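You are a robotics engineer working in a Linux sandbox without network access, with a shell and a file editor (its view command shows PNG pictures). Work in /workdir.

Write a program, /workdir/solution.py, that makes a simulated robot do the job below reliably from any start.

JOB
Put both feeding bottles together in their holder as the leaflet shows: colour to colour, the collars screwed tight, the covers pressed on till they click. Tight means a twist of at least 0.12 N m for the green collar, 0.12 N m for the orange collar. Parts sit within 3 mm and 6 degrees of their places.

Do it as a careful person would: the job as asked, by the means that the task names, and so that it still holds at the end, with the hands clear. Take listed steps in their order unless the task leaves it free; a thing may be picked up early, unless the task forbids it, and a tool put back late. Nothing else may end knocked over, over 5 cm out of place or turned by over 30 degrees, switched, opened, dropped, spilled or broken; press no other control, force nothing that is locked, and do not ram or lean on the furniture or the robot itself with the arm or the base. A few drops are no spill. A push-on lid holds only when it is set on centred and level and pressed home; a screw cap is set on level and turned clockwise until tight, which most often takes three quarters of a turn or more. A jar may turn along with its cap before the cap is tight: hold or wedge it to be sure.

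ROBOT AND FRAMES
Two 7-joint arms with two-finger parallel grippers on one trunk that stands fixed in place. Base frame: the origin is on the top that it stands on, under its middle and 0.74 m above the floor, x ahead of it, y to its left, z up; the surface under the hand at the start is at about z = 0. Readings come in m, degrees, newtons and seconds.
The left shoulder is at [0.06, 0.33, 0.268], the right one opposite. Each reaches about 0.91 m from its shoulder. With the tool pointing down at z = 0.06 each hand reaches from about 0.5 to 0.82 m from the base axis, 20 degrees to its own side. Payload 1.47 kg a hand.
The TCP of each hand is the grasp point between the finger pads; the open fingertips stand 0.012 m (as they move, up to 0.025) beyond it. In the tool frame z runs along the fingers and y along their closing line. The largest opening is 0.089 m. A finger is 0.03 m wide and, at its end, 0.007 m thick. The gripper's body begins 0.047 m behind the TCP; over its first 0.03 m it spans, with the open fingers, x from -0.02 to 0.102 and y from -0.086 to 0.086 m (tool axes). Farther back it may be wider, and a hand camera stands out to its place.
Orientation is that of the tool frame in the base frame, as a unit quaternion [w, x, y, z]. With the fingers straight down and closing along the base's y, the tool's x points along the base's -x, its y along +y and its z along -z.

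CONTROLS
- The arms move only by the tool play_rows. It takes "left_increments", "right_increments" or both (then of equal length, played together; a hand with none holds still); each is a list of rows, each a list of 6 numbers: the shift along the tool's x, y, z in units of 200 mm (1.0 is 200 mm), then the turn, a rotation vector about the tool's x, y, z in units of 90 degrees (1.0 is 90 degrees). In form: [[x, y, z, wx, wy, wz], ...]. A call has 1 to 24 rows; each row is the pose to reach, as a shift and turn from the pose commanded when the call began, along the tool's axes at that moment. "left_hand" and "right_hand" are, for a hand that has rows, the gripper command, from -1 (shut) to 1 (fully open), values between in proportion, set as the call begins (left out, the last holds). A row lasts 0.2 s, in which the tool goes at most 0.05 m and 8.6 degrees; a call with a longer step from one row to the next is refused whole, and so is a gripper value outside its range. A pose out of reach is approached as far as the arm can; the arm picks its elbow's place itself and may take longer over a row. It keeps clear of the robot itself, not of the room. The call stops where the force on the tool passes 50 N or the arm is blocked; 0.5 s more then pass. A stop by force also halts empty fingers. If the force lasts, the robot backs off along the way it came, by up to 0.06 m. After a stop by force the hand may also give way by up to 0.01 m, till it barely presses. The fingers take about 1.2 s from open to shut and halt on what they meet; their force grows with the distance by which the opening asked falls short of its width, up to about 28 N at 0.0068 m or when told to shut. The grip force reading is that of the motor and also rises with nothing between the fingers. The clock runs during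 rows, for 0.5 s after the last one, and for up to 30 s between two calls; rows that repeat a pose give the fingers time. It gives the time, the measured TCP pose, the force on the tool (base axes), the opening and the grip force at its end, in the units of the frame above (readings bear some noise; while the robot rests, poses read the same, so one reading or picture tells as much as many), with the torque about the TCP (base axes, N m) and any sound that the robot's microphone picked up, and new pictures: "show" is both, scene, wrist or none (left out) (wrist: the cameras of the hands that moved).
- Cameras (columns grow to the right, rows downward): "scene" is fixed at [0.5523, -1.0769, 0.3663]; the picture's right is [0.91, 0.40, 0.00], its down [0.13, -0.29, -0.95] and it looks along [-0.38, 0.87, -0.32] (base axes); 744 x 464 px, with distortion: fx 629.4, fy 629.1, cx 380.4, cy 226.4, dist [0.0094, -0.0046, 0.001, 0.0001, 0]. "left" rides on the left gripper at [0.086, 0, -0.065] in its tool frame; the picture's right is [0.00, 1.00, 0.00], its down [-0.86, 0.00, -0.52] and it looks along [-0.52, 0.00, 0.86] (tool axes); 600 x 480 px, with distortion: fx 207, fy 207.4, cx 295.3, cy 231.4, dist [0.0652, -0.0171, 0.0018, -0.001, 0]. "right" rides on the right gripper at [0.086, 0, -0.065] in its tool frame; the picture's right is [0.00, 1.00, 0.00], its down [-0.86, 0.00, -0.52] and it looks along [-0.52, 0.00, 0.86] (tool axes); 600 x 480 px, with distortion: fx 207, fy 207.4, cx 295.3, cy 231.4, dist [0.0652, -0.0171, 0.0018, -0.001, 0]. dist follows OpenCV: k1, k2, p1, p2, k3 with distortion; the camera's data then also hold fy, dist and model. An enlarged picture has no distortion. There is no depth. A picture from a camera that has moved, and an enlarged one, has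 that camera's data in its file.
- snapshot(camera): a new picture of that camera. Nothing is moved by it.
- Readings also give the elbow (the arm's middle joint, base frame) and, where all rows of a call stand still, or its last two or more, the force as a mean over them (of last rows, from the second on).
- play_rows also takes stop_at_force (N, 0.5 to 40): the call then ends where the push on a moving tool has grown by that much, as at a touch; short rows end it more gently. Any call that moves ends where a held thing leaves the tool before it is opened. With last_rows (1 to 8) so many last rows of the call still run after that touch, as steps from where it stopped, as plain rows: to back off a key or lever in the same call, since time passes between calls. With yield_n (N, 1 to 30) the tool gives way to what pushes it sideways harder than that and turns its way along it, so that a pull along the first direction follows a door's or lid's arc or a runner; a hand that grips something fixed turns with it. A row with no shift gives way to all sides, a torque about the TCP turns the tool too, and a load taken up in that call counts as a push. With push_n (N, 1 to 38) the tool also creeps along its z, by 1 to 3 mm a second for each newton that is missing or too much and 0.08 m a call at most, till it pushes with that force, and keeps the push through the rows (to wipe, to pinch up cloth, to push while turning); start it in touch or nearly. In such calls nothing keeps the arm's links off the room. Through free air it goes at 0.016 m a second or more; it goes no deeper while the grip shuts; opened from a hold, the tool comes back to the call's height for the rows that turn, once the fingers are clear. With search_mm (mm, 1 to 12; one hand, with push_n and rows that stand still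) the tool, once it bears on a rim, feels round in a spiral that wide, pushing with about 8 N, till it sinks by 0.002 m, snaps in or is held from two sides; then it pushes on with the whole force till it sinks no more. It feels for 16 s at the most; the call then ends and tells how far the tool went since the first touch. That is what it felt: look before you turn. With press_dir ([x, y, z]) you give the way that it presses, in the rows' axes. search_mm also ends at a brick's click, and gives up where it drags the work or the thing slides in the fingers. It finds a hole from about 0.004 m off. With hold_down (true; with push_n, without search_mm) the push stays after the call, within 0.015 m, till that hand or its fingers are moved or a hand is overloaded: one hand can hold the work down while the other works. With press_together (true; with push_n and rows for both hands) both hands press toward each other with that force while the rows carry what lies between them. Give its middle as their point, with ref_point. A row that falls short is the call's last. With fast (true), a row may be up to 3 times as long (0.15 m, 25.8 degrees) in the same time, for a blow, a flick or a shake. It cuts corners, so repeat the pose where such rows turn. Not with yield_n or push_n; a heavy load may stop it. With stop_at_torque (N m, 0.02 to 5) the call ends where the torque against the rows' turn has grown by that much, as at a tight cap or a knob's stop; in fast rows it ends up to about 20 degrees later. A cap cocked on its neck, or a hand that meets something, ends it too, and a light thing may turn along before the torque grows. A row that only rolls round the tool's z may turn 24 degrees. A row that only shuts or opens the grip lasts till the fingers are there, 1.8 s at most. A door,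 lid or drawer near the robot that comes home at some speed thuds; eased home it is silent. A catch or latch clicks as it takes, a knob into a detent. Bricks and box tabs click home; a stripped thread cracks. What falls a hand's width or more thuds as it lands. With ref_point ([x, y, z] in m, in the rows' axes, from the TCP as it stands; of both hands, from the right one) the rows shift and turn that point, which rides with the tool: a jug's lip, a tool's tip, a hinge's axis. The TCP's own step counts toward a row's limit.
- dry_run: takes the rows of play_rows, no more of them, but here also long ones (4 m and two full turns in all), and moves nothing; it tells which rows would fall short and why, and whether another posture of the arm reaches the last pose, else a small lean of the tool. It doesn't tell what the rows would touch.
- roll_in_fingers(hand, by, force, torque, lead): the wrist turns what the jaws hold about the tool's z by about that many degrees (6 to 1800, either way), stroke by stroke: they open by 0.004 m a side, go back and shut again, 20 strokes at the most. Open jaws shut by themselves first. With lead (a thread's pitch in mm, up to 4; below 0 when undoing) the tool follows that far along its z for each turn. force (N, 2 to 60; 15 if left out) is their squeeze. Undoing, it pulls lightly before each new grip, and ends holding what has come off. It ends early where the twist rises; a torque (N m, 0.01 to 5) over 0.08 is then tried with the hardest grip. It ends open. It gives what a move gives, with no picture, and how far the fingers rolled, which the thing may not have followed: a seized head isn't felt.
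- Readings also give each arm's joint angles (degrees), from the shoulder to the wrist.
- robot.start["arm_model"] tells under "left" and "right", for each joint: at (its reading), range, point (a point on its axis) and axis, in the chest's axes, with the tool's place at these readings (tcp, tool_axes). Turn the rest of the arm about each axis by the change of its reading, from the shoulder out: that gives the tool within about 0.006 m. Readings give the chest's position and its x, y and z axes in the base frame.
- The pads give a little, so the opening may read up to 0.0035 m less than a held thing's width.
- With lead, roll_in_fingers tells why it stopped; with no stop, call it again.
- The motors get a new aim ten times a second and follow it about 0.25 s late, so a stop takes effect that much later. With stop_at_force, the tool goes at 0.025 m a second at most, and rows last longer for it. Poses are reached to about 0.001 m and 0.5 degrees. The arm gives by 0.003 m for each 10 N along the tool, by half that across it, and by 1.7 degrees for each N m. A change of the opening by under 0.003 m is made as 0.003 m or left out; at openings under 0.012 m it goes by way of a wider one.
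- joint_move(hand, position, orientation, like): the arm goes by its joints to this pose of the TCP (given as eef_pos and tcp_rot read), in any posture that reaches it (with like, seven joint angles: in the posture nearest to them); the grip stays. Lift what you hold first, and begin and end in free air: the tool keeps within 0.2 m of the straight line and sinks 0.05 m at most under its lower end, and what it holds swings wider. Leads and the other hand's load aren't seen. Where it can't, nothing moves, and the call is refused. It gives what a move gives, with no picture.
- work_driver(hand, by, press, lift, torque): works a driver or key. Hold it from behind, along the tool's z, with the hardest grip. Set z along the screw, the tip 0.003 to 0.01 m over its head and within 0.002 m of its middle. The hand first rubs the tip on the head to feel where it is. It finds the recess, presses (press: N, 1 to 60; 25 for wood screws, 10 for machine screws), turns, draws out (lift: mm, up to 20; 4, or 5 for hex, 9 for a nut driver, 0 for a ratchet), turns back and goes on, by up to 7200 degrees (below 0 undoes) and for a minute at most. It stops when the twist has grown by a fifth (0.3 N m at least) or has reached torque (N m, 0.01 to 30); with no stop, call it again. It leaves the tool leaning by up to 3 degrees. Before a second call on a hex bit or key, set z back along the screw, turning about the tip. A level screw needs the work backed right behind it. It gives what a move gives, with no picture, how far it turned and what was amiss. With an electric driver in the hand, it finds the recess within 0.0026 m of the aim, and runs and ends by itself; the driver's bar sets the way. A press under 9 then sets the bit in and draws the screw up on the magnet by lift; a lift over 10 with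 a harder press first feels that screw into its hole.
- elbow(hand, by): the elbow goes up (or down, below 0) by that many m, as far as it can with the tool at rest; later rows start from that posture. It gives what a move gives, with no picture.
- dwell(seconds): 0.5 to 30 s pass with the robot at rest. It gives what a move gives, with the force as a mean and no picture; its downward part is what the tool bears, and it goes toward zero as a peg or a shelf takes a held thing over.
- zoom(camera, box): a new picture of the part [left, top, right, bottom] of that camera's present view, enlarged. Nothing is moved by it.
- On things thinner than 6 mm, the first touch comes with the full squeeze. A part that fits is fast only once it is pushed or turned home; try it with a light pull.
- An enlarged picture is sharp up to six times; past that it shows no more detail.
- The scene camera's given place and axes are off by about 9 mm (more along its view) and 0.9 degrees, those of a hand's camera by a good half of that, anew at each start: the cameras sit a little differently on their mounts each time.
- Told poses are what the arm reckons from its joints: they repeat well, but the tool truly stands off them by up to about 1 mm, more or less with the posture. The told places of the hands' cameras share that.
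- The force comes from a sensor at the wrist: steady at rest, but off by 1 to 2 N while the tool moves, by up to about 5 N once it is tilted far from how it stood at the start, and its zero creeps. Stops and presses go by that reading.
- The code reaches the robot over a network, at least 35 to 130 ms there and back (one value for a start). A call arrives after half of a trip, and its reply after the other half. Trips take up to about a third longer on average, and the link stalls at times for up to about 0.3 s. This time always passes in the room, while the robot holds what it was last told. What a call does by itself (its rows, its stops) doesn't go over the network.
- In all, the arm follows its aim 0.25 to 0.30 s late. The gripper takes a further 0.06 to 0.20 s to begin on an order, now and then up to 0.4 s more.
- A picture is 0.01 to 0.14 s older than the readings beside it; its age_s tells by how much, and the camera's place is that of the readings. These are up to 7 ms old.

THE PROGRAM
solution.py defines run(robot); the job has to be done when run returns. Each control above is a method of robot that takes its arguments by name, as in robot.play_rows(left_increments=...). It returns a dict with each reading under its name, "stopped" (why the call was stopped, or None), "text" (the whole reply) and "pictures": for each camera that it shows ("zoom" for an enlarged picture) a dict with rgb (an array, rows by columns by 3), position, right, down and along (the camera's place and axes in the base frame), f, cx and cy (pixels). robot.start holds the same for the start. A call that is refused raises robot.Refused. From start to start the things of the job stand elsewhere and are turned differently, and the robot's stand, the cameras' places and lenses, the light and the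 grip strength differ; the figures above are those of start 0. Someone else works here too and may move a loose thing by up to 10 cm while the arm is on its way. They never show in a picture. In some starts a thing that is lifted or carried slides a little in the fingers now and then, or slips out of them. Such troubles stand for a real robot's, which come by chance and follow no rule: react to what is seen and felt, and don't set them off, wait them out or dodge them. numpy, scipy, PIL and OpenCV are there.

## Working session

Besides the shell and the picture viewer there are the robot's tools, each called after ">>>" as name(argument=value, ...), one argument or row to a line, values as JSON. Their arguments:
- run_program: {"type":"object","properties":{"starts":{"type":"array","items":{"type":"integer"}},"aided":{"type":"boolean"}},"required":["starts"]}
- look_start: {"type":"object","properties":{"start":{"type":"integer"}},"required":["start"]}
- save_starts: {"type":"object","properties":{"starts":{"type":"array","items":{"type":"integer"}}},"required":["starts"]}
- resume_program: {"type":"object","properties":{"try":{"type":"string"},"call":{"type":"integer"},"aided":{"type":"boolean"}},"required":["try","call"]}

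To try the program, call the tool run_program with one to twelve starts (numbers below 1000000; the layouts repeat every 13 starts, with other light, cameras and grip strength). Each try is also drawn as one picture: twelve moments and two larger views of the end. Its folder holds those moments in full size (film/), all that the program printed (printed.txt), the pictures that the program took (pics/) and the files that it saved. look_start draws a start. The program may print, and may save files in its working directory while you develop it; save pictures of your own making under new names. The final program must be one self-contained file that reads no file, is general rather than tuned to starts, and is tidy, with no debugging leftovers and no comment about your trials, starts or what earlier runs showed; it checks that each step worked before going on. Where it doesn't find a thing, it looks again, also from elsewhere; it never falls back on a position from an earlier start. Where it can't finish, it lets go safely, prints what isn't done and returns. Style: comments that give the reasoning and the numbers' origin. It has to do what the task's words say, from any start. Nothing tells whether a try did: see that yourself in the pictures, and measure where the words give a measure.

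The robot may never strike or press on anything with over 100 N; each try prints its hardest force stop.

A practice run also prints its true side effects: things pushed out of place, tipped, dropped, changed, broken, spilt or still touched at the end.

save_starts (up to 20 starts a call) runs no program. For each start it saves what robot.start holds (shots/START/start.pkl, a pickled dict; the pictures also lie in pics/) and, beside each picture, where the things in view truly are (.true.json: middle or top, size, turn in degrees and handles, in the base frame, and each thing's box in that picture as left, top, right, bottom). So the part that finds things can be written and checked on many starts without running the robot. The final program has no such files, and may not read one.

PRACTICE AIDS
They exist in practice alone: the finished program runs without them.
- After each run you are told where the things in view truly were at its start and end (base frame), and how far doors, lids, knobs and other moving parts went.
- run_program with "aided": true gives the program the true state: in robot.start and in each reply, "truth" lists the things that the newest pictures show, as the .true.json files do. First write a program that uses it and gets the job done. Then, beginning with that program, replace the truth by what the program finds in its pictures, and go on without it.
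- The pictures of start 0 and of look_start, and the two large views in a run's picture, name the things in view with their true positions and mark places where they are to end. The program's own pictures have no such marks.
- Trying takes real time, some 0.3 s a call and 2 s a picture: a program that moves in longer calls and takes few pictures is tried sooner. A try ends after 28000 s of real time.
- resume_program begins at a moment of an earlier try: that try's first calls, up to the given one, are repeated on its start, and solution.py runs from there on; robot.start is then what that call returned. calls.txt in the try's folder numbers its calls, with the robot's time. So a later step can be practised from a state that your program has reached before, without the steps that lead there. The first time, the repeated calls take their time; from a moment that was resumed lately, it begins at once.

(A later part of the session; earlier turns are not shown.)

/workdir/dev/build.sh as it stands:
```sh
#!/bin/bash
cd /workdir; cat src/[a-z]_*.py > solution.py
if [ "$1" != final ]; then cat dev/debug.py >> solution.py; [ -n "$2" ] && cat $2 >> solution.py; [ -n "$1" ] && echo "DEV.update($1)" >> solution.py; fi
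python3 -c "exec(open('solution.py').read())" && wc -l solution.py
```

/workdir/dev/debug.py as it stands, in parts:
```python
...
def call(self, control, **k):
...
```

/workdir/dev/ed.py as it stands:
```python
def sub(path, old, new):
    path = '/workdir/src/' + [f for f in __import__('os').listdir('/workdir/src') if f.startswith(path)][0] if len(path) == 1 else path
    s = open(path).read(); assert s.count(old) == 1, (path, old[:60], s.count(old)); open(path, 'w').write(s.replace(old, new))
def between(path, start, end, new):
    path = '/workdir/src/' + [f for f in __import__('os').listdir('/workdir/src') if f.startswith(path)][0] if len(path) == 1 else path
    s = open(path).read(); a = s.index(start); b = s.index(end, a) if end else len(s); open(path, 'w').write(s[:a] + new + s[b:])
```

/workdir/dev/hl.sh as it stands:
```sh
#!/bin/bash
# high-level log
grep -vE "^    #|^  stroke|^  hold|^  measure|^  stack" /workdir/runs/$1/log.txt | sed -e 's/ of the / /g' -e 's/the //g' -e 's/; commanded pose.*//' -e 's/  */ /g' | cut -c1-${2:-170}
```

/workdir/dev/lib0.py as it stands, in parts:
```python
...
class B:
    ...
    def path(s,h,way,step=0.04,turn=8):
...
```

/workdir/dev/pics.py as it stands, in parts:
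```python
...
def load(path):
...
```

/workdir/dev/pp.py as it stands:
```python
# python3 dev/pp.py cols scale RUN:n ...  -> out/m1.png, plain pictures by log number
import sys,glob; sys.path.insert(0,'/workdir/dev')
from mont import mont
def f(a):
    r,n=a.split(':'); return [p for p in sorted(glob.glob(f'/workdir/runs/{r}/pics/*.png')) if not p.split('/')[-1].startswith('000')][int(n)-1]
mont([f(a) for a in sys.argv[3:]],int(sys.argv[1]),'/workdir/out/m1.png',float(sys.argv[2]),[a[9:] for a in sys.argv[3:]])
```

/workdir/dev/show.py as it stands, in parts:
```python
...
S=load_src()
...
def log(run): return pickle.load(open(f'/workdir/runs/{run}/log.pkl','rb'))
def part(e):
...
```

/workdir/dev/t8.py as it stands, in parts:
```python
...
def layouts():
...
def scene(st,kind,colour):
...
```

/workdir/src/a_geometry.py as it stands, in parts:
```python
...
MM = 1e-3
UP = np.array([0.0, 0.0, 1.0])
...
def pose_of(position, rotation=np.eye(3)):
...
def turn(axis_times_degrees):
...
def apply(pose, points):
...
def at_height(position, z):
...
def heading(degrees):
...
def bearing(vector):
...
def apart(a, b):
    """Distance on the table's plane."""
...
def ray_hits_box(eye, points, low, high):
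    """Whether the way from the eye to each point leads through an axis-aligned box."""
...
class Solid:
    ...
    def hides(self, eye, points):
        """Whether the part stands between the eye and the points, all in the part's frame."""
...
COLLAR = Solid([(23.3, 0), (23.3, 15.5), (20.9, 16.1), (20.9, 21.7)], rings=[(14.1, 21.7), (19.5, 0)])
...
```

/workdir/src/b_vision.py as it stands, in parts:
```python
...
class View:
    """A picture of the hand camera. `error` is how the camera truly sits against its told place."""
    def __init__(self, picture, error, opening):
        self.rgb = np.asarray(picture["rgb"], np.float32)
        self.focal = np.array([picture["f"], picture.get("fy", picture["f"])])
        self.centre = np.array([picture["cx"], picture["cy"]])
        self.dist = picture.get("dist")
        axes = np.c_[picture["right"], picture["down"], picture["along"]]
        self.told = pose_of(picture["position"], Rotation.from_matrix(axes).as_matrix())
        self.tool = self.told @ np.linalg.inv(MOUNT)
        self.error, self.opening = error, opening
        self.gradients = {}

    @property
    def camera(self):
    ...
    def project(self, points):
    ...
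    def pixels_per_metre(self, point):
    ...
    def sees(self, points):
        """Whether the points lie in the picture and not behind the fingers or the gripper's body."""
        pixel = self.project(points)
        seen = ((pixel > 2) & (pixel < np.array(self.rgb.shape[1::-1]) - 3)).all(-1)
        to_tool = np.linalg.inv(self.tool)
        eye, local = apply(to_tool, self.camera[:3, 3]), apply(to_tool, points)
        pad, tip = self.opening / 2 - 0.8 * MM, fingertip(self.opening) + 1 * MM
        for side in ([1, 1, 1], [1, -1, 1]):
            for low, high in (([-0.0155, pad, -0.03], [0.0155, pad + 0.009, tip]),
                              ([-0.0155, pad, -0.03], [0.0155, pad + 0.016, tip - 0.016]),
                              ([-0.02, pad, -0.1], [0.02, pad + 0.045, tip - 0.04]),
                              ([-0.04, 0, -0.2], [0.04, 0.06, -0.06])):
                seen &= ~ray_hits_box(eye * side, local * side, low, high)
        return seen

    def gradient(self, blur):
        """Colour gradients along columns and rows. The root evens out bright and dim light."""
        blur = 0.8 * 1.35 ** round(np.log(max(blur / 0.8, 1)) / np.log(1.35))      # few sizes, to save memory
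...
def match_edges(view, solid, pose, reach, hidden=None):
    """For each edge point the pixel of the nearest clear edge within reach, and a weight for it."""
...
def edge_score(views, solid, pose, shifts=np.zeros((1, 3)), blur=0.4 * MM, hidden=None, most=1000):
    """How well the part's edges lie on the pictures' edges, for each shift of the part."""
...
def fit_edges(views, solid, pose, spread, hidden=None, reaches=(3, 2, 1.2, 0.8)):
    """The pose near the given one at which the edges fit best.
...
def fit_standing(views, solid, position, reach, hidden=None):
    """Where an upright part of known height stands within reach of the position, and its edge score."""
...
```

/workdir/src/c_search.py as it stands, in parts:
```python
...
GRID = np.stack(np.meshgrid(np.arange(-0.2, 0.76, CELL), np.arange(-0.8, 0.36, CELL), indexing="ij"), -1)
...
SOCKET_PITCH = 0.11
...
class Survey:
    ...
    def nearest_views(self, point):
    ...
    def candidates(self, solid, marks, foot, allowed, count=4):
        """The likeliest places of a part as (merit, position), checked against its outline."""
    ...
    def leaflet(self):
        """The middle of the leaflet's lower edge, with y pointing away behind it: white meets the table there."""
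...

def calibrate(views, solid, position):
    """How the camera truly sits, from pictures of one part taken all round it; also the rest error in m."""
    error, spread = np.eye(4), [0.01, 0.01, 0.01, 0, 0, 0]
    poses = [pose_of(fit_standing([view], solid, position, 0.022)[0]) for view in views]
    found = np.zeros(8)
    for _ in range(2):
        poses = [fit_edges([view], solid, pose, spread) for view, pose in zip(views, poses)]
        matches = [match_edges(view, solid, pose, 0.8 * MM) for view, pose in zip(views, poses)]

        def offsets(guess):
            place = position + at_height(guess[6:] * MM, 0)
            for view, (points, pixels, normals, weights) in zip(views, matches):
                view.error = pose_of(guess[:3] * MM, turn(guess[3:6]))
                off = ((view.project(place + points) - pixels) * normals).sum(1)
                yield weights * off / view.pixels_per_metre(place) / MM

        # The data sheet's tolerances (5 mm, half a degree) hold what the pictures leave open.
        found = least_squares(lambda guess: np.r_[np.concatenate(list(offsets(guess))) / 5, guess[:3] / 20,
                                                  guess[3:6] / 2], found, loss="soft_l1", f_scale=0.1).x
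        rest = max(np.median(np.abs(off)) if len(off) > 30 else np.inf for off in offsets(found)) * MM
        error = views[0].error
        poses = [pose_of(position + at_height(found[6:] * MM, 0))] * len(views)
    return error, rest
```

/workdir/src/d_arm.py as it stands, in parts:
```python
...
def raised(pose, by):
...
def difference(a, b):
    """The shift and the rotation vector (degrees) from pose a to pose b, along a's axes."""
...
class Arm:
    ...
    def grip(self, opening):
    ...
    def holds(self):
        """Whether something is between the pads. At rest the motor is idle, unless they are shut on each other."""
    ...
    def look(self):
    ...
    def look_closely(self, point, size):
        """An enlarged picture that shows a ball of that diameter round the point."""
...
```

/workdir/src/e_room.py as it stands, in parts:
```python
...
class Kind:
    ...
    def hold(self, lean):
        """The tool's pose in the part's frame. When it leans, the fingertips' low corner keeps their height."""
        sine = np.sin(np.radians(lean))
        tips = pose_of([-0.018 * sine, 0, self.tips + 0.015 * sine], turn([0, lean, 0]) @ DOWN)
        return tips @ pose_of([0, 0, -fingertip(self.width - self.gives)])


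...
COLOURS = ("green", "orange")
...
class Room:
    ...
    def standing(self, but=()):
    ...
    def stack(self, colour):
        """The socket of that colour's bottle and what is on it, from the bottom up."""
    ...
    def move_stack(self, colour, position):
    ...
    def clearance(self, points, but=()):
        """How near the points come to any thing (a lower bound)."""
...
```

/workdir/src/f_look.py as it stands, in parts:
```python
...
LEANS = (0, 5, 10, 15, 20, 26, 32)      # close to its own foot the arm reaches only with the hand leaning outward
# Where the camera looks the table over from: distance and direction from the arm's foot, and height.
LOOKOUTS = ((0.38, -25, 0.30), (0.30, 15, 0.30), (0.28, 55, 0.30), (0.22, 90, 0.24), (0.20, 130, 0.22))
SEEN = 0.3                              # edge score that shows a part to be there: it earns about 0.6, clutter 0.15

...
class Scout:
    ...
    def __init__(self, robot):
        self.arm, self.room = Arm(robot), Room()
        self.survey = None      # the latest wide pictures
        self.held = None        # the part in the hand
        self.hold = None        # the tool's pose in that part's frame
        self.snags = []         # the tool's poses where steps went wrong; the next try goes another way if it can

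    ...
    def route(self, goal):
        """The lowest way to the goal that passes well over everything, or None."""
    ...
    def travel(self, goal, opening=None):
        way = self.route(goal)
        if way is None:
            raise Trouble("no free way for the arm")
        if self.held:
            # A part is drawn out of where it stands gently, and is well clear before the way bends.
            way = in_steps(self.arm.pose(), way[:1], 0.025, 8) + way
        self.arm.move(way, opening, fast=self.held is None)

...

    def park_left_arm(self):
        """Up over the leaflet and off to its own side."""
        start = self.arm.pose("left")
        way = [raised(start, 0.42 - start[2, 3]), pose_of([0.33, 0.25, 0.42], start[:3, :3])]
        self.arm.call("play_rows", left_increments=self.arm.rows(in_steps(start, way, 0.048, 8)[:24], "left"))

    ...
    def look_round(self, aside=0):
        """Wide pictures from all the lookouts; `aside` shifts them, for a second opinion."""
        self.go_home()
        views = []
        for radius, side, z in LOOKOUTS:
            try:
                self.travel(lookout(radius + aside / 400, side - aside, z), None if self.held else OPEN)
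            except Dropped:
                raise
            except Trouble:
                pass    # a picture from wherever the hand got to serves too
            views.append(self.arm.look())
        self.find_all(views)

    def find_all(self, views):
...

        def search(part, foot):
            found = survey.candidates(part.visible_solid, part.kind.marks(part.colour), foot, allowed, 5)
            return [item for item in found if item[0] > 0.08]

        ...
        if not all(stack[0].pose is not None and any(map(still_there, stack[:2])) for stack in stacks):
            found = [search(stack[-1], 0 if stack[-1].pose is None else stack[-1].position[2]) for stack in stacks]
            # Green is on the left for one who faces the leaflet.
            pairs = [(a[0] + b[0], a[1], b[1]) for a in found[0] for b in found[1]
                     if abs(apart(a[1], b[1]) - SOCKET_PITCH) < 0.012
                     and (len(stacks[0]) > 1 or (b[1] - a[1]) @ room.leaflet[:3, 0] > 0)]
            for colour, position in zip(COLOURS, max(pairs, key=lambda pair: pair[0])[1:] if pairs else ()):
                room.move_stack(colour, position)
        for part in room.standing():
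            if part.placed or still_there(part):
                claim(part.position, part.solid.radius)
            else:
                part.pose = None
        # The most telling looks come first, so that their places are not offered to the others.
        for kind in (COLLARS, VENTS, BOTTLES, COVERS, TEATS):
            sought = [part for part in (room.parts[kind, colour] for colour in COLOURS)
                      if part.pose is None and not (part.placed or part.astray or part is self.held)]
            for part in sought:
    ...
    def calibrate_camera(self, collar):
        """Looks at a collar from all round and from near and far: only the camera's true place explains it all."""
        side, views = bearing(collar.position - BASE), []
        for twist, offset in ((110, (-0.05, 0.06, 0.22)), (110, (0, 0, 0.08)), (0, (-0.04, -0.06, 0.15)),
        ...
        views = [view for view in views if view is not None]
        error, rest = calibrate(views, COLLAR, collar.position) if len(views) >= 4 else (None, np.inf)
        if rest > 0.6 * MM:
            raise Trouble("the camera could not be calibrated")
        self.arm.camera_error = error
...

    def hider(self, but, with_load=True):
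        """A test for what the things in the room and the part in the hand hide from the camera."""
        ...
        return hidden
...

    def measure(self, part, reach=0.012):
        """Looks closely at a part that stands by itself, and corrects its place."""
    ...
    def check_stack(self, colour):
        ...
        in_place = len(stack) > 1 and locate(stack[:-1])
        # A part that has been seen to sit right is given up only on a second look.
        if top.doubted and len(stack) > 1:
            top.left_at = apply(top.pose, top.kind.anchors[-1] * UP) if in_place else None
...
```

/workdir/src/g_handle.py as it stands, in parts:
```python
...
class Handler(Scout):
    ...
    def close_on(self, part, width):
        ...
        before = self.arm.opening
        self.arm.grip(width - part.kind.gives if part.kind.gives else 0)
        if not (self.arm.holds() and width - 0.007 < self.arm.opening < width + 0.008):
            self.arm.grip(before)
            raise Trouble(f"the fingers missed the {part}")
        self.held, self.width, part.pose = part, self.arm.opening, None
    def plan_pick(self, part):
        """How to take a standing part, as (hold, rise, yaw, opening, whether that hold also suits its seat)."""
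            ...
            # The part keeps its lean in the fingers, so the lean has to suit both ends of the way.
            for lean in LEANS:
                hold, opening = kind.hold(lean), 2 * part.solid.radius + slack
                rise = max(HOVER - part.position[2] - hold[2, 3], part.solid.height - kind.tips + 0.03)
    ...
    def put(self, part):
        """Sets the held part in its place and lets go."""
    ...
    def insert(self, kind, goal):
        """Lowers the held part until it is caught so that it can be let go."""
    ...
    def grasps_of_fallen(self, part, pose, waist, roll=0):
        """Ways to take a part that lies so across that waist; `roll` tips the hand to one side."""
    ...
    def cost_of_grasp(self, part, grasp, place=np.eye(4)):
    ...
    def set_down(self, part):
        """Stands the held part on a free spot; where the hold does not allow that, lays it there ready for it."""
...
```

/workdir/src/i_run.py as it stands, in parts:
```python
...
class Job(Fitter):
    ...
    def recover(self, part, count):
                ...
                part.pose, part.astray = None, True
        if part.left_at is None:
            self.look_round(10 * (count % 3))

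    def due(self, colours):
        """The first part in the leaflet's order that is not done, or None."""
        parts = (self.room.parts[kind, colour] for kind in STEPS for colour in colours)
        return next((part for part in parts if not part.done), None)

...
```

```bash
cd /workdir; awk '/pick_standing green collar/{c++} c==1' runs/029_start69/log.txt | head -16 | cut -c1-170; awk '/pick_standing green collar/{c++} c==2' runs/029_start69/log.txt | head -12 | cut -c1-170; grep -n -B12 "pick_standing green collar #201" runs/029_start69/log.txt | cut -c1-150; ls shots | head -3; python3 - <<'E'
import pickle,glob
s=pickle.load(open(glob.glob('shots/*/start.pkl')[0],'rb'))
am=s['arm_model']['right']
print(type(am), am.keys() if hasattr(am,'keys') else '')
print(am)
E
```

```text
pick_standing green collar #201
    #202 dry: : row 6, 7, 8, 9 (row 6: joint 1, 2 at its end (1 is at the shoulder); short by 0.011 m and 2.0 degrees; no clear postur
    #203 dry: : row 7, 8, 9, 10 (row 7: joint 1, 2 at its end (1 is at the shoulder); short by 0.016 m and 3.0 degrees; no clear postu
    #204 dry: : row 7, 8, 9, 10 (row 7: joint 1, 2 at its end (1 is at the shoulder); short by 0.016 m and 4.0 degrees; no clear postu
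    #205 dry: : row 8, 9, 10, 11 (row 8: joint 1, 2 at its end (1 is at the shoulder); short by 0.02 m and 3.0 degrees; no clear postu
    #206 dry: : row 9, 10, 11, 12 (row 9: joint 1, 2 at its end (1 is at the shoulder); short by 0.024 m and 3.0 degrees; another post
    #207 dry: : row 8, 9, 10, 11 (row 8: joint 1, 2 at its end (1 is at the shoulder); short by 0.02 m and 5.0 degrees; another postur
    #208 dry: : row 9, 10, 11, 12 (row 9: joint 1, 2 at its end (1 is at the shoulder); short by 0.024 m and 7.0 degrees; another post
    #209 dry: : row 7, 8, 9 (row 7: joint 1, 2 at its end (1 is at the shoulder); short by 0.07 m and 14.0 degrees; no clear posture r
    #210 dry: : row 8, 9, 10 (row 8: joint 1, 2 at its end (1 is at the shoulder); short by 0.067 m and 10.0 degrees; no clear posture
    #211 dry: : row 7, 8, 9, 10 (row 7: joint 1, 2 at its end (1 is at the shoulder); short by 0.01 m and 2.0 degrees; no clear postur
    #212 dry: : row 9, 10, 11 (row 9: joint 1, 2 at its end (1 is at the shoulder); short by 0.063 m and 8.0 degrees; no clear posture
    #213 dry: : row 8, 9, 10, 11 (row 8: joint 1, 2 at its end (1 is at the shoulder); short by 0.02 m and 5.0 degrees; another postur
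    #214 dry: : row 9, 10, 11, 12 (row 9: joint 1, 2 at its end (1 is at the shoulder); short by 0.004 m and 0.0 degrees; another post
    #215 dry: : row 9, 10, 11, 12 (row 9: joint 1, 2 at its end (1 is at the shoulder); short by 0.027 m and 8.0 degrees; another post
    #216 dry: : row 7, 8, 9 (row 7: joint 1, 2 at its end (1 is at the shoulder); short by 0.049 m and 9.0 degrees; no clear posture r
pick_standing green collar #361
    #362 dry: : row 1, 2, 3, 4 (row 1: the arm would meet the robot's body; short by 0.016 m and 3.0 degrees; no clear posture reaches
    #363 dry: : row 2, 3, 4, 5 (row 2: the arm would meet the robot's body; short by 0.019 m and 1.0 degrees; no clear posture reaches
    #364 dry: : row 1, 2, 3, 4, 5 (row 1: the arm would meet the robot's body; short by 0.005 m and 2.0 degrees; no clear posture reac
    #365 dry: : row 4, 5 (row 4: the arm would meet the robot's body; short by 0.022 m and 2.0 degrees; another posture of the arm rea
    #366 dry: : row 2, 3, 4, 5, 6 (row 2: the arm would meet the robot's body; short by 0.028 m and 13.0 degrees; no clear posture rea
    #367 dry: : row 6, 7 (row 6: the arm would meet the robot's body; short by 0.04 m and 0.0 degrees; no clear posture reaches the la
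    #368 dry: : row 2, 3, 4, 5, 6, 7 (row 2: the arm would meet the robot's body; short by 0.021 m and 12.0 degrees; another posture o
    #369 dry: : row 1, 2, 3, 4 (row 1: the arm would meet the robot's body; short by 0.016 m and 3.0 degrees; no clear posture reaches
    #370 dry: : row 2, 3, 4, 5 (row 2: the arm would meet the robot's body; short by 0.017 m and 1.0 degrees; no clear posture reaches
    #371 dry: : row 1, 2, 3, 4, 5 (row 1: the arm would meet the robot's body; short by 0.006 m and 2.0 degrees; no clear posture reac
    #372 dry: : row 4 (row 4: the arm would meet the robot's body; short by 0.021 m and 2.0 degrees; another posture of the arm reache
156-    #189 t=214.3 [10, 6] p=[ 258.4 -460.7   29.6] tw=-0 ln=0.3 F=[-0.1, 0.2, -0.5] T=0.0 w=54.8 g=0.0 e=509  
157-  measure teat of the orange bottle pic53 moved=[ 0.9 -0. ] score=0.74 err=[-0.6  0.4  0. ] tilt=0
158-    #191 t=215.8 [1, -0.48] p=[ 258.3 -460.7   29.5] tw=-0 ln=0.3 F=[0.1, 0.4, -0.3] T=0.0 w=23.5 g=2.6 e=509  
159-put teat of the orange bottle #192
160-    #194 t=219.6 [13] p=[ 280.2 -326.7  207.4] tw=-0 ln=0.4 F=[-0.2, 0.5, -0.5] T=0.01 w=23.5 g=3.2 e=398  
161-  stack vent tube of the orange bottle pic55 moved=[0.2 0.1] scores=[0.66, 0.65] top=[-0.1  0.2] err=[-1.   0.1  0. ] tilt=0
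162-  hold pic56 slide=0.0 s=0.75 free=[-0.   0.  -0.1] [ 0.  -0.1 -0. ] s=0.75 exact=True  true-mine middle (tool) [ 0.1  0.3 -0.9] tilt 0
163-    #197 t=221.3 [3] p=[ 279.7 -329.3  170.2] tw=0 ln=0.4 F=[0.0, 0.4, -0.5] T=-0.01 w=23.5 g=2.7 e=397  
164-    #198 t=222.6 [3, 5] p=[ 281.1 -327.8  159.6] tw=0 ln=0.3 F=[-0.5, 0.3, 2.7] T=0.0 w=23.5 g=2.3 e=395  
165-    #199 t=224.0 [1, -0.03] p=[ 281.2 -327.6  158.7] tw=0 ln=0.3 F=[-0.2, 0.3, -0.2] T=0.0 w=42.4 g=0.2 e=395  
166-    #200 t=225.2 [3] p=[ 280.8 -327.8  216. ] tw=0 ln=0.3 F=[-0.5, 0.4, -0.8] T=0.0 w=42.4 g=0.1 e=399  
167-  stack teat of the orange bottle pic57 moved=[0.4 0.1] scores=[0.62, 0.7] top=[-0.1  0.3] err=[-1.5  0.2  0. ] tilt=0
168:pick_standing green collar #201
0
1
10
<class 'dict'> dict_keys(['at', 'range', 'point', 'axis', 'slides', 'tcp', 'tool_axes'])
{'at': [-61.28, -22.32, 28.87, 121.63, 10.77, 78.43, 143.58], 'range': [[-175.0, 175.0], [-116.0, 118.0], [-175.0, 175.0], [-3.0, 181.0], [-175.0, 175.0], [-95.0, 178.0], [-175.0, 175.0]], 'point': [[0.06, -0.33, 0.0], [0.06, -0.33, 0.0], [0.0065, -0.2324, 0.2711], [0.0492, -0.2575, 0.2885], [0.34, -0.4543, 0.2939], [0.34, -0.4543, 0.2939], [0.401, -0.4994, 0.1968]], 'axis': [[0.0, 0.0, 1.0], [0.877, 0.4805, 0.0], [-0.1825, 0.3331, 0.9251], [0.5533, 0.8125, -0.1834], [0.7877, -0.582, -0.2019], [0.5942, 0.8043, -0.0004], [-0.0014, 0.0005, -1.0]], 'slides': [False, False, False, False, False, False, False], 'tcp': [0.4008, -0.4994, 0.047], 'tool_axes': [[-1.0, 0.0006, 0.0014], [0.0006, 1.0, 0.0005], [-0.0014, 0.0005, -1.0]]}
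```

```bash
cd /workdir; python3 dev/pp.py 2 0.8 029_start74:86 029_start74:83; cat dev/t8.py | head -50
```

```text
# offline Monte Carlo: how often a fallen part has a grasp in the collision model
import sys,os,pickle; sys.path.insert(0,'/workdir/dev')
from t4 import *
class FA:
    opening=0.089
    def pose(self): return S.lookout(0.3,0,0.3)
def layouts():
    if os.path.exists('/workdir/out/layouts.pkl'): return pickle.load(open('/workdir/out/layouts.pkl','rb'))
    out={}
    for r in sorted(glob.glob('/workdir/runs/02[56]_*')):
        sts=pickle.load(open(r+'/states.pkl','rb')); st=pickle.loads(sts[min(sts)])
        if all(p['pose'] is not None for p in st['parts'].values()): out[int(r.split('start')[1])%13]=st
    pickle.dump(out,open('/workdir/out/layouts.pkl','wb')); return out
def scene(st,kind,colour):
    j=S.Job.__new__(S.Job); j.room=S.Room(); j.held=None; j.arm=FA(); j.snags=[]; j.room.leaflet=st['leaflet']; j.room.pegs=st['pegs']
    for (k,c),p in j.room.parts.items(): p.pose=st['parts'][k.name,c]['pose']
    for k in S.STEPS:
        for c in S.COLOURS:
            p=j.room.parts[k,c]; sock=j.room.parts[S.SOCKETS,c].position
            if (k,c)==(kind,colour): a=p.position; p.pose=None; return j,p,a,sock
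            p.pose,p.placed=S.pose_of(S.at_height(sock,k.seat)),True
def plate(j,pts):
    # height of the plates under the points
    a,b=[j.room.parts[S.SOCKETS,c].position for c in S.COLOURS]; h=np.zeros(len(pts))
    for (a,b),(l,w) in (((a,b),(.097,.042)),(j.room.pegs,(S.apart(*j.room.pegs)/2+.025,.028))):
        u=S.unit(S.at_height(b-a,0)); d=pts-(a+b)/2
        h=np.maximum(h,.008*((abs(d@u)<l)&(abs(d@np.cross(S.UP,u))<w)))
    return h
def sample_pose(j,p,a,b,rng):
    k=p.kind; zs=np.linspace(0,p.solid.height,25)
    while True:
        c=a+rng.uniform(0,1)*(b-a)+rng.normal(0,.04,3); c[2]=0; yaw=rng.uniform(0,360)
        tilts=[rng.choice([k.lying]*3+[180]*(k in(S.COLLARS,S.COVERS)))]
        if k is S.VENTS: tilts=np.arange(70,92,1.)
        best=None
        for t in tilts:
            pose=S.pose_of(c,S.turn(yaw*S.UP)@S.turn([0,t,0]))@S.pose_of(-p.solid.height/2*S.UP)
            sk=S.apply(pose,np.r_[p.solid.skin,p.solid.surface(zs*1e3)]); up=(plate(j,sk)-sk[:,2]).max(); pose=S.raised(pose,up)
            com=S.apply(pose,.7*p.solid.height*S.UP)[2]
            if best is None or com<best[0]: best=com,pose,sk+up*S.UP
        sk=best[2]
        if j.room.clearance(sk[sk[:,2]>.0095])>0 and S.apart(c,S.BASE)>.1: return best[1]
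if __name__=='__main__':
    Ls=layouts(); kind=[k for k in S.STEPS if k.name.startswith(sys.argv[1])][0]; rng=np.random.default_rng(0); res=[]; t0=time.time()
    for i in range(int(sys.argv[2])):
        n=sorted(Ls)[i%len(Ls)]; j,p,a,b=scene(Ls[n],kind,S.COLOURS[rng.integers(2)]); pose=sample_pose(j,p,a,b,rng)
        r='-'
        for roll,wi,w in [(roll,wi,w) for roll in (0,18,-18) for wi,w in enumerate(kind.waists)]:
            G=[g for g in j.grasps_of_fallen(p,pose,w,roll) if j.cost_of_grasp(p,g)<np.inf]
            if G: r='R'*bool(roll)+str(wi)+('r' if any(g.rights for g in G) else 'p')+('c' if all(S.is_cramped(g.tool) for g in G) else ''); break
```

View /workdir/out/m1.png

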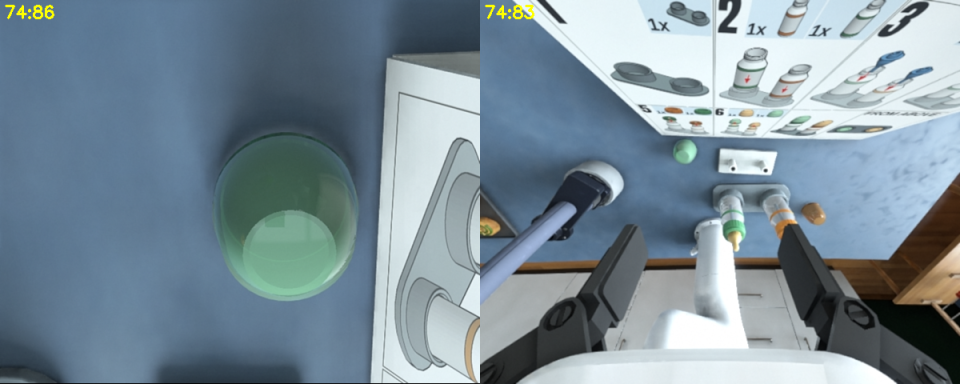

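```bash
cd /workdir; head -30 dev/t4.py; cat dev/pics.py; cat dev/pp.py; ls runs/029_start72/pics | head -30; dev/hl.sh 029_start72 300 | head -5
```

```text
# offline: likely_places on logged surveys
import sys,glob,time,numpy as np
sys.path.insert(0,'/workdir/dev')
from show import *
np.set_printoptions(precision=0,suppress=True,linewidth=200)
S.N={}
def job_of(run,e):
    j=S.Job.__new__(S.Job); j.room=S.Room(); j.held=None
    for k,c,pose,placed in e['parts']:
        p=[q for q in j.room.parts.values() if q.kind.name==k and q.colour==c][0]; p.pose,p.placed=pose,placed
    vs=[view(run,v) for v in e['views']]; t=S.table_colour(vs); j.room.leaflet=S.Survey(vs,t).leaflet()
    j.survey=S.Survey(vs,t,lambda eye,pts:S.leaflet_hides(j.room.leaflet,eye,pts)); return j
def truths(e):
    T={}
    for v in e.get('views',[e]):
        for t in v['truth']: T[t['name'],tuple(np.round(t['centre'],2))]=t
    return list(T.values())
if __name__=='__main__':
  for run in [r.split('/')[-1] for p in sys.argv[1:] for r in sorted(glob.glob('/workdir/runs/'+p))]:
    L=log(run); seen=set()
    for e,nx in zip(L,L[1:]):
        if e['what']!='survey' or nx['what']!='inspect': continue
        T=[t for t in truths(e) if t['name'].endswith(nx['kind']) and (nx['kind'] in('teat','vent tube') or nx['colour'] in t['name'])]
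        j=job_of(run,e) if (key:=(nx['kind'],nx['colour'],str([t['centre'] for t in T]))) not in seen else None
        if j is None: continue
        seen.add(key); p=[q for q in j.room.parts.values() if q.kind.name==nx['kind'] and q.colour==nx['colour']][0]
        T=[t for t in T if not any(o.kind is p.kind and S.apart(o.position,t['centre'])<.015 for o in j.room.standing())]
        t0=time.time(); P=j.likely_places(p)
        print(run[9:],e['views'][0]['n'],p,'true',[(np.array(t['centre'])*1e3,t['tilt']) for t in T].__repr__().replace('array',''),'found',*[q*1e3 for q in P])
import json,cv2,numpy as np
def load(path):
    c=json.load(open(path[:-4]+'.json'))
    for k in('position','right','down','along','dist'):
        if k in c: c[k]=np.array(c[k],float)
    c['rgb']=cv2.imread(path)[:,:,::-1].copy(); return c
# python3 dev/pp.py cols scale RUN:n ...  -> out/m1.png, plain pictures by log number
import sys,glob; sys.path.insert(0,'/workdir/dev')
from mont import mont
def f(a):
    r,n=a.split(':'); return [p for p in sorted(glob.glob(f'/workdir/runs/{r}/pics/*.png')) if not p.split('/')[-1].startswith('000')][int(n)-1]
mont([f(a) for a in sys.argv[3:]],int(sys.argv[1]),'/workdir/out/m1.png',float(sys.argv[2]),[a[9:] for a in sys.argv[3:]])
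000_left.json
000_left.png
000_right.json
000_right.png
000_scene.json
000_scene.png
006_right.json
006_right.png
008_right.json
008_right.png
010_right.json
010_right.png
013_right.json
013_right.png
015_right.json
015_right.png
019_zoom.json
019_zoom.png
023_zoom.json
023_zoom.png
026_zoom.json
026_zoom.png
029_zoom.json
029_zoom.png
033_zoom.json
033_zoom.png
036_zoom.json
036_zoom.png
078_zoom.json
078_zoom.png
look_round #1
 found ['socg [187, -262]', 'soco [270, -320]', 'botg [188, -75]', 'boto [402, -365]', 'veng [322, -217]', 'veno [387, -257]', 'teag [106, -147]', 'teao [373, -435]', 'colg [30, -113]', 'colo [343, -561]', 'covg [128, -2]', 'covo [489, -547]'] missing []
 found ['socg [162, -264]', 'soco [256, -327]', 'botg [198, -76]', 'veng [318, -235]', 'veno [409, -274]', 'teag [116, -141]', 'teao [377, -447]', 'colg [37, -111]', 'colo [331, -565]', 'covg [144, -1]', 'covo [483, -568]'] missing ['orange bottle']
 camera [ 0.3 -0.5 -0.9] [-0.23, -0.07, 5.21]
pick_standing green bottle #31
```

```bash
cd /workdir; cat > dev/t9.py <<'E'
# offline: edge scores of the calibration views at the joint solution
import sys,glob,re; sys.path.insert(0,'/workdir/dev')
from show import *
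from pics import load
from multiprocessing import Pool
np.set_printoptions(precision=2,suppress=True,linewidth=200)
def one(r):
    L=log(r.split('/')[-1]); sv=[e for e in L if e['what']=='survey'][0]
    cs=[p for k,c,p,_ in sv['parts'] if k=='collar' and p is not None]; pos=max(cs,key=lambda p:S.apart(p[:3,3],S.BASE))[:3,3]
    fs=[p for p in sorted(glob.glob(r+'/pics/*.png')) if not p.split('/')[-1].startswith('000')][5:11]
    vs=[S.View(load(f),np.eye(4),0.089) for f in fs]
    out=S.calibrate(vs,S.COLLAR,pos); e=out[0]
    return f"{r[-11:]} {e[:3,3]*1e3} {S.difference(np.eye(4),e)[1]} {out[1:]}"
if __name__=='__main__':
    with Pool(4) as p:
        for l in p.imap(one,[r for a in sys.argv[1:] for r in sorted(glob.glob('/workdir/runs/'+a))]): print(l)
E
python3 - <<'E'
import sys; sys.path.insert(0,'dev')
from ed import *
between('c','def calibrate(',None,'''def calibrate(views, solid, position):
    """How the camera truly sits, from pictures of one part taken all round it, and each one's edge score then."""
    poses = [pose_of(fit_standing([view], solid, position, 0.022)[0]) for view in views]
    found = np.zeros(8)
    for _ in range(2):
        poses = [fit_edges([view], solid, pose, [0.01, 0.01, 0.01, 0, 0, 0]) for view, pose in zip(views, poses)]
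        matches = [match_edges(view, solid, pose, 0.8 * MM) for view, pose in zip(views, poses)]

        def misfit(guess):
            # The data sheet's tolerances (5 mm, half a degree) hold what the pictures leave open.
            place, parts = position + at_height(guess[6:] * MM, 0), [guess[:3] / 20, guess[3:6] / 2]
            for view, (points, pixels, normals, weights) in zip(views, matches):
                view.error = pose_of(guess[:3] * MM, turn(guess[3:6]))
                off = ((view.project(place + points) - pixels) * normals).sum(1)
                parts.append(weights * off / view.pixels_per_metre(place) / (5 * MM))
            return np.concatenate(parts)

        found = least_squares(misfit, found, loss="soft_l1", f_scale=0.1).x
        misfit(found)
        poses = [pose_of(position + at_height(found[6:] * MM, 0))] * len(views)
    return views[0].error, [edge_score([view], solid, poses[0])[0] for view in views]
''')
E
head -12 dev/show.py; dev/build.sh; nproc; time python3 dev/t9.py '027*' '028*' '029*' | sed 's/np.float64//g; s/\(0\.[0-9][0-9]\)[0-9]*/\1/g'
```

```text
import sys,glob,pickle,numpy as np,cv2
sys.path.insert(0,'/workdir/dev')
from draw import *; from pics import load; from mont import mont
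S=load_src()
def files(run): return sorted([f for f in glob.glob(f'/workdir/runs/{run}/pics/*.png') if not f.split('/')[-1].startswith('000')],key=lambda f:int(f.split('/')[-1].split('_')[0]))
def view(run,e): return S.View(load(files(run)[e['n']-1]),e['error'],e['opening'])
def log(run): return pickle.load(open(f'/workdir/runs/{run}/log.pkl','rb'))
def part(e):
    p=S.Part([k for k in (S.SOCKETS,*S.STEPS) if k.name==e['kind']][0],e['colour']); p.placed=e.get('placed',False); return p
def drawn(run,n):
    es=[e for e in log(run) if e.get('n')==n]
    if not es: return cv2.imread(files(run)[n-1])
1949 solution.py
2
027_start52 [0.38 3.46 5.07] [ 0.17  0.09 -0.2 ] ([(0.72), (0.73), (0.71), (0.71), (0.73), (0.73)],)
027_start53 [-1.25  0.14  2.54] [ 0.74  0.04 -0.03] ([(0.71), (0.76), (0.73), (0.72), (0.74), (0.70)],)
027_start54 [ 2.43  2.07 12.41] [-0.45  0.08 -0.21] ([(0.70), (0.70), (0.71), (0.68), (0.71), (0.72)],)
027_start57 [ 0.27 -1.84 -1.78] [-0.29  0.23 -0.17] ([(0.71), (0.74), (0.73), (0.71), (0.73), (0.73)],)
027_start58 [ 1.89  0.31 -1.4 ] [ 0.26  0.8  -0.17] ([(0.72), (0.74), (0.70), (0.70), (0.73), (0.70)],)
027_start60 [ 1.73  1.18 -7.59] [ 0.01 -0.55  0.13] ([(0.72), (0.72), (0.72), (0.73), (0.73), (0.73)],)
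027_start61 [ 2.06  1.63 -0.88] [-0.63 -0.41  0.22] ([(0.72), (0.73), (0.74), (0.73), (0.75), (0.74)],)
027_start62 [-6.13  0.79 -1.1 ] [ 0.42  0.21 -0.48] ([(0.72), (0.74), (0.72), (0.71), (0.74), (0.73)],)
027_start63 [-2.49  4.12 -2.35] [-0.26 -0.05  0.11] ([(0.70), (0.74), (0.71), (0.70), (0.72), (0.71)],)
028_start53 [-1.46 -0.47  2.14] [ 0.57  0.1  -0.18] ([(0.72), (0.75), (0.74), (0.72), (0.75), (0.72)],)
028_start54 [ 2.45  2.14 12.28] [-0.41  0.07 -0.18] ([(0.71), (0.70), (0.70), (0.68), (0.71), (0.72)],)
028_start55 [ 0.29  1.71 -6.74] [-0.33  0.23 -0.3 ] ([(0.71), (0.76), (0.74), (0.72), (0.75), (0.70)],)
028_start56 [-3.82  5.05  1.51] [-0.23  0.41 -0.02] ([(0.73), (0.76), (0.75), (0.73), (0.74), (0.72)],)
028_start58 [ 2.04  0.22 -1.25] [ 0.22  0.78 -0.25] ([(0.72), (0.74), (0.70), (0.71), (0.74), (0.71)],)
028_start59 [-0.4  -0.08  4.53] [ 0.1   0.19 -0.16] ([(0.70), (0.72), (0.72), (0.69), (0.72), (0.72)],)
028_start64 [ 3.22 -5.29 10.04] [ 0.01  0.29 -0.16] ([(0.71), (0.72), (0.72), (0.71), (0.72), (0.73)],)
028_start65 [-1.49 -4.4  -0.4 ] [-0.55  0.34  0.45] ([(0.73), (0.75), (0.73), (0.71), (0.74), (0.72)],)
028_start66 [ 5.15  3.32 11.42] [-0.    0.41 -0.36] ([(0.71), (0.73), (0.71), (0.70), (0.74), (0.72)],)
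029_start65 [-1.79 -5.04 -0.68] [-0.7  0.4  0.4] ([(0.73), (0.74), (0.73), (0.72), (0.73), (0.72)],)
029_start67 [1.63 4.37 5.37] [-0.21 -0.2   0.74] ([(0.73), (0.73), (0.73), (0.73), (0.74), (0.75)],)
029_start68 [-2.66  0.12 11.36] [ 0.18  0.03 -0.45] ([(0.72), (0.71), (0.74), (0.71), (0.74), (0.75)],)
029_start69 [-1.02  2.82 -8.15] [-0.13  0.09 -0.18] ([(0.72), (0.74), (0.71), (0.69), (0.71), (0.70)],)
029_start70 [-0.89  7.67  4.15] [ 0.39 -0.6  -0.18] ([(0.73), (0.76), (0.76), (0.75), (0.76), (0.74)],)
029_start71 [ 2.53  0.01 -2.73] [-0.06 -0.32 -0.31] ([(0.72), (0.75), (0.75), (0.75), (0.76), (0.74)],)
029_start72 [ 0.13 -0.65 -1.02] [-0.23 -0.08  5.21] ([(0.71), (0.01), (-0.00), (-0.00), (-0.00), (0.00)],)
029_start73 [ 3.25  1.47 -0.81] [-0.3   0.54 -0.16] ([(0.73), (0.75), (0.74), (0.74), (0.75), (0.74)],)
029_start74 [ 2.69 -1.4  -1.22] [-0.22 -0.11  0.06] ([(0.73), (0.73), (0.71), (0.71), (0.73), (0.73)],)
real	0m10.597s
user	0m19.332s
sys	0m1.443s
```

```bash
cd /workdir; python3 - <<'E'
import sys; sys.path.insert(0,'dev')
from ed import *
# --- the load hides part of a picture
sub('b','''        self.error, self.opening = error, opening
        self.gradients = {}''','''        self.error, self.opening = error, opening
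        self.load = None        # a held part that is in the way: its Solid, and the room's pose in its frame
        self.gradients = {}''')
sub('b','''        """Whether the points lie in the picture and not behind the fingers or the gripper's body."""''',
'''        """Whether the points lie in the picture and not behind the fingers, the gripper's body or its load."""''')
sub('b','''                seen &= ~ray_hits_box(eye * side, local * side, low, high)
        return seen''','''                seen &= ~ray_hits_box(eye * side, local * side, low, high)
        if self.load is not None:
            solid, to_part = self.load
            seen[seen] = ~solid.hides(apply(to_part, self.camera[:3, 3]), apply(to_part, points[seen]))
        return seen''')
between('f','    def hider(','    def measure(','''    def hider(self, but):
        """A test for what the things in the room, but for these, hide from the camera."""
        return lambda eye, points: self.room.hides(eye, points, but)

    def past_load(self, view):
        """The view, told where the part in the hand covers it."""
        if self.held:
            view.load = self.held.solid, self.hold @ np.linalg.inv(view.tool)
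        return view

    def look_at(self, part, reach):
        """An enlarged picture of an upright part, with room round it for it to be off by that reach."""
        solid = part.visible_solid
        low = max(solid.above, 0)
        size = max(2 * solid.radius, solid.height - low) + 2 * reach + 0.015
        return self.past_load(self.arm.look_closely(part.position + (low + solid.height) / 2 * UP, size))

''')
sub('f','views.append(self.arm.look())','views.append(self.past_load(self.arm.look()))')
sub('f','''# Where the camera looks the table over from: distance and direction from the arm's foot, and height.
LOOKOUTS = ((0.38, -25, 0.30), (0.30, 15, 0.30), (0.28, 55, 0.30), (0.22, 90, 0.24), (0.20, 130, 0.22))''',
'''# Where the camera looks the table over from: distance and direction from the arm's foot, and height.
# The round ends out in front, from where the arm gets everywhere.
LOOKOUTS = ((0.38, -25, 0.30), (0.28, 55, 0.30), (0.22, 90, 0.24), (0.20, 130, 0.22), (0.30, 15, 0.30))''')
sub('f','''        self.survey = None      # the latest wide pictures
''','''        self.survey = None      # the latest wide pictures
        self.holder_seen = False    # whether they showed the holder
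''')
between('f','        def search(part, foot):','        for part in room.standing():\n            if part.placed or still_there','''        def search(part, foot, within=True):
            found = survey.candidates(part.visible_solid, part.kind.marks(part.colour), foot, allowed & within, 5)
            return [item for item in found if item[0] > 0.08]

        def still_there(part):
            near = survey.nearest_views(part.position + part.solid.height * UP)
            hidden = self.hider(room.stack(part.colour) if part.placed else [part])
            return fit_standing(near, part.visible_solid, part.position, 0.004, hidden)[1] > SEEN

        def places_of(stack):
            # A stack is confirmed by its socket or bottle, and found anew by what is on top of it.
            socket, top = stack[0], stack[-1]
            if socket.pose is None:
                return search(top, 0)
            if any(map(still_there, stack[:2])):
                return [(1, socket.position)]
            # Someone may shift the holder by 0.1 m and turn it, but it does not get farther.
            return search(top, top.position[2], np.linalg.norm(GRID - socket.position[:2], axis=-1) < 0.15)

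        stacks = [room.stack(colour) for colour in COLOURS]
        green, orange = map(places_of, stacks)
        # Green is on the left for one who faces the leaflet.
        pairs = [(a[0] + b[0], a[1], b[1]) for a in green for b in orange
                 if abs(apart(a[1], b[1]) - SOCKET_PITCH) < 0.012
                 and (len(stacks[0]) > 1 or (b[1] - a[1]) @ room.leaflet[:3, 0] > 0)]
        for colour, position in zip(COLOURS, max(pairs, key=lambda pair: pair[0])[1:] if pairs else ()):
            room.move_stack(colour, position)
        self.holder_seen = bool(pairs) or any(merit == 1 for merit, _ in green + orange)
''')
sub('f','''        error, rest = calibrate(views, COLLAR, collar.position) if len(views) >= 4 else (None, np.inf)
        if rest > 0.6 * MM:
''','''        error, scores = calibrate(views, COLLAR, collar.position) if len(views) >= 4 else (None, [0])
        # From so near a collar earns 0.7. If it was moved between the pictures, some of them do not fit.
        if min(scores) < 0.55:
''')
sub('f','''        # A part that has been seen to sit right is given up only on a second look.
        if top.doubted and len(stack) > 1:''','''        # A part that has been seen to sit right is given up only on a second look, and none with the holder astray.
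        if top.doubted and len(stack) > 1 and (in_place or self.holder_seen):''')
sub('f','pose_of([0.33, 0.25, 0.42], start[:3, :3])','pose_of([0.36, 0.36, 0.42], start[:3, :3])')
sub('f','''    def park_left_arm(self):''','''    def raise_elbow(self):
        """Near its foot the arm swings the elbow aside and leaves it there; upright it is at about 0.56 m."""
        if self.arm.state["right_elbow"][2] < 0.5:
            self.arm.call("elbow", hand="right", by=0.2)

    def park_left_arm(self):''')
sub('i','''        if part.left_at is None:
            self.look_round(10 * (count % 3))
''','''        if part.left_at is None:
            self.look_round(10 * (count % 3))
            if self.held and not self.holder_seen:
                # The part in the hand covers much of each picture.
                self.set_down(self.held)
                self.look_round()
''')
sub('i','''        if self.held:
            return self.put(part)''','''        self.raise_elbow()
        if self.held:
            return self.put(part)''')
# --- leaning backward
sub('e','self.tips + 0.015 * sine]','self.tips + 0.015 * abs(sine)]')
sub('g','''            for lean in LEANS:
                hold, opening = kind.hold(lean), 2 * part.solid.radius + slack''','''            # Leaning backward lifts the camera off the leaflet.
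            for lean in LEANS + (-10, -20, -30):
                hold, opening = kind.hold(lean), 2 * part.solid.radius + slack''')
sub('g','''        self.arm.grip(width - part.kind.gives if part.kind.gives else 0)
        if not (self.arm.holds() and width - 0.007 < self.arm.opening < width + 0.008):''','''        self.arm.grip(width - part.kind.gives if part.kind.gives else 0)
        if part.kind.gives and self.arm.state["right_grip_force"] < 2:
            self.arm.grip(self.arm.opening - 0.0032)    # the least step that the gripper makes
        if not (self.arm.holds() and abs(self.arm.opening - width) < 0.008):''')
E
cat > dev/t10.py <<'E'
# offline Monte Carlo: standing parts anywhere near their places / the way to the holder
import sys; sys.path.insert(0,'/workdir/dev')
from t8 import *
from collections import Counter
Ls=layouts(); rng=np.random.default_rng(1)
for kind in S.STEPS:
    if kind is S.VENTS: continue
    res=[]
    for i in range(int(sys.argv[1])):
        n=sorted(Ls)[i%len(Ls)]; j,p,a,b=scene(Ls[n],kind,S.COLOURS[rng.integers(2)]); j.can_reach=lambda pose,rise:j.route(S.raised(pose,rise)) is not None
        while True:
            c=a+rng.uniform(0,1)*(b-a)*(i%2)+rng.uniform(0,.1)*S.heading(rng.uniform(0,360)); c[2]=0
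            sk=c+np.r_[p.solid.skin]
            if j.room.clearance(sk)>0.002 and S.apart(c,S.BASE)>.1 and S.apart(c,S.MAST)>.075: break
        p.pose=S.pose_of(c)
        try: h=j.plan_pick(p); r=('neg' if -h[0][2,0]<-.01 else 'ok')+('' if h[4] else '-down')
        except S.Trouble:
            r='none'; p.pose=S.pose_of(c,S.turn([0,.1,0])); 
            for roll in (0,18,-18):
                if any(j.cost_of_grasp(p,g)<np.inf for yaw in (0,90) for g in j.grasps_of_fallen(p,S.pose_of(c,S.turn([0,0,yaw])@S.turn([0,.1,0])),kind.waists[0],roll)): r=f'fallen{roll}'; break
            p.pose=None; print(kind.name,n,c*1e3,r,'free',round(j.room.clearance(sk)*1e3),'r',round(S.apart(c,S.BASE)*1e3))
        res.append(r)
    print(kind.name,Counter(res))
E
dev/build.sh; time python3 dev/t10.py 48
```

```text
1978 solution.py
bottle Counter({'ok': 48})
teat Counter({'ok': 48})
collar Counter({'ok': 48})
cover Counter({'ok': 48})
real	0m20.768s
user	0m20.697s
sys	0m0.244s
```

```bash
cd /workdir; sed -i 's/if j.room.clearance(sk)>0.002 and/if 0.002<j.room.clearance(sk)<0.025 and/; s/rng.uniform(0,.1)\*S.heading/rng.uniform(0,.16)*S.heading/' dev/t10.py; time timeout 550 python3 dev/t10.py 40
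```

```text
real	9m10.007s
user	9m9.169s
sys	0m0.201s
```

```bash
cd /workdir; sed -i 's/(b-a)\*(i%2)/(b-a)/' dev/t10.py; time timeout 200 python3 -u dev/t10.py 40
```

```text
bottle Counter({'ok': 40})
teat Counter({'ok': 40})
collar Counter({'ok': 40})
cover Counter({'ok': 40})
real	0m18.887s
user	0m18.884s
sys	0m0.144s
```

```bash
cd /workdir; cat > dev/t11.py <<'E'
import sys; sys.path.insert(0,'/workdir/dev')
from t8 import *
sts=pickle.load(open('/workdir/runs/029_start74/states.pkl','rb')); print(sorted(sts)[-12:])
st=pickle.loads(sts[386]); j,p,a,b=scene(st,S.COVERS,'green') if st['parts']['cover','green']['pose'] is not None else (None,)*4
st['parts']['cover','green']['pose']=S.pose_of([.2033,-.0966,0]); j,p,a,b=scene(st,S.COVERS,'green'); j.can_reach=lambda pose,rise:j.route(S.raised(pose,rise)) is not None
print(S.apply(np.linalg.inv(j.room.leaflet),a)*1e3, S.bearing(j.room.leaflet[:3,0]), [S.apply(np.linalg.inv(j.room.leaflet),q)*1e3 for q in j.room.pegs])
for dx in np.arange(-.25,.26,.05):
  row=[]
  for y in (-.026,-.032,-.04,-.05,-.06):
    p.pose=S.pose_of(S.apply(j.room.leaflet,np.array([dx,y,0])))
    if j.room.clearance(S.apply(p.pose,p.solid.skin),[p])<-.006: row.append('   '); continue
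    try: h=j.plan_pick(p); row.append(f"{np.degrees(np.arcsin(-h[0][2,0])):.0f}{'' if h[4] else 'd'}")
    except S.Trouble: row.append('no')
  print(round(dx,2),row)
p.pose=S.pose_of(a); print(j.plan_pick(p)[1:])
E
timeout 300 python3 -u dev/t11.py
```

```text
[335, 361, 370, 386, 418, 444, 476, 508, 539, 571, 603, 634]
[-166.  -31.    0.] -46.49999999999999 [array([-61., -64.,   8.]), array([  9., -62.,   8.])]
-0.25 ['-0', '-0', '-0', '-0', '-0']
-0.2 ['15', '-0', '-0', '-0', '-0']
-0.15 ['-10', '-10', '-0', '-0', '-0']
-0.1 ['   ', '   ', '   ', '   ', '   ']
-0.05 ['   ', '   ', '   ', '   ', '   ']
-0.0 ['   ', '   ', '   ', '   ', '   ']
0.05 ['no', '   ', '   ', '   ', '   ']
0.1 ['20', '-0', '-0', '-0', '-0']
0.15 ['-0', '-0', '-0', '-0', '-0']
0.2 ['-0', '-0', '-0', '-0', '-0']
0.25 ['-0', '-0', '-0', '-0', '-0']
(np.float64(0.12065271537831972), np.float64(208.45142990823234), np.float64(0.0694), True)
```

```bash
cd /workdir; dev/build.sh "troubles=12, clock=1000, hook=exp, p={'bottle':0.6,'vent tube':0.5,'teat':0.6,'collar':0.6,'cover':0.5}, seed=4" dev/x2.py
```

```text
1998 solution.py
```

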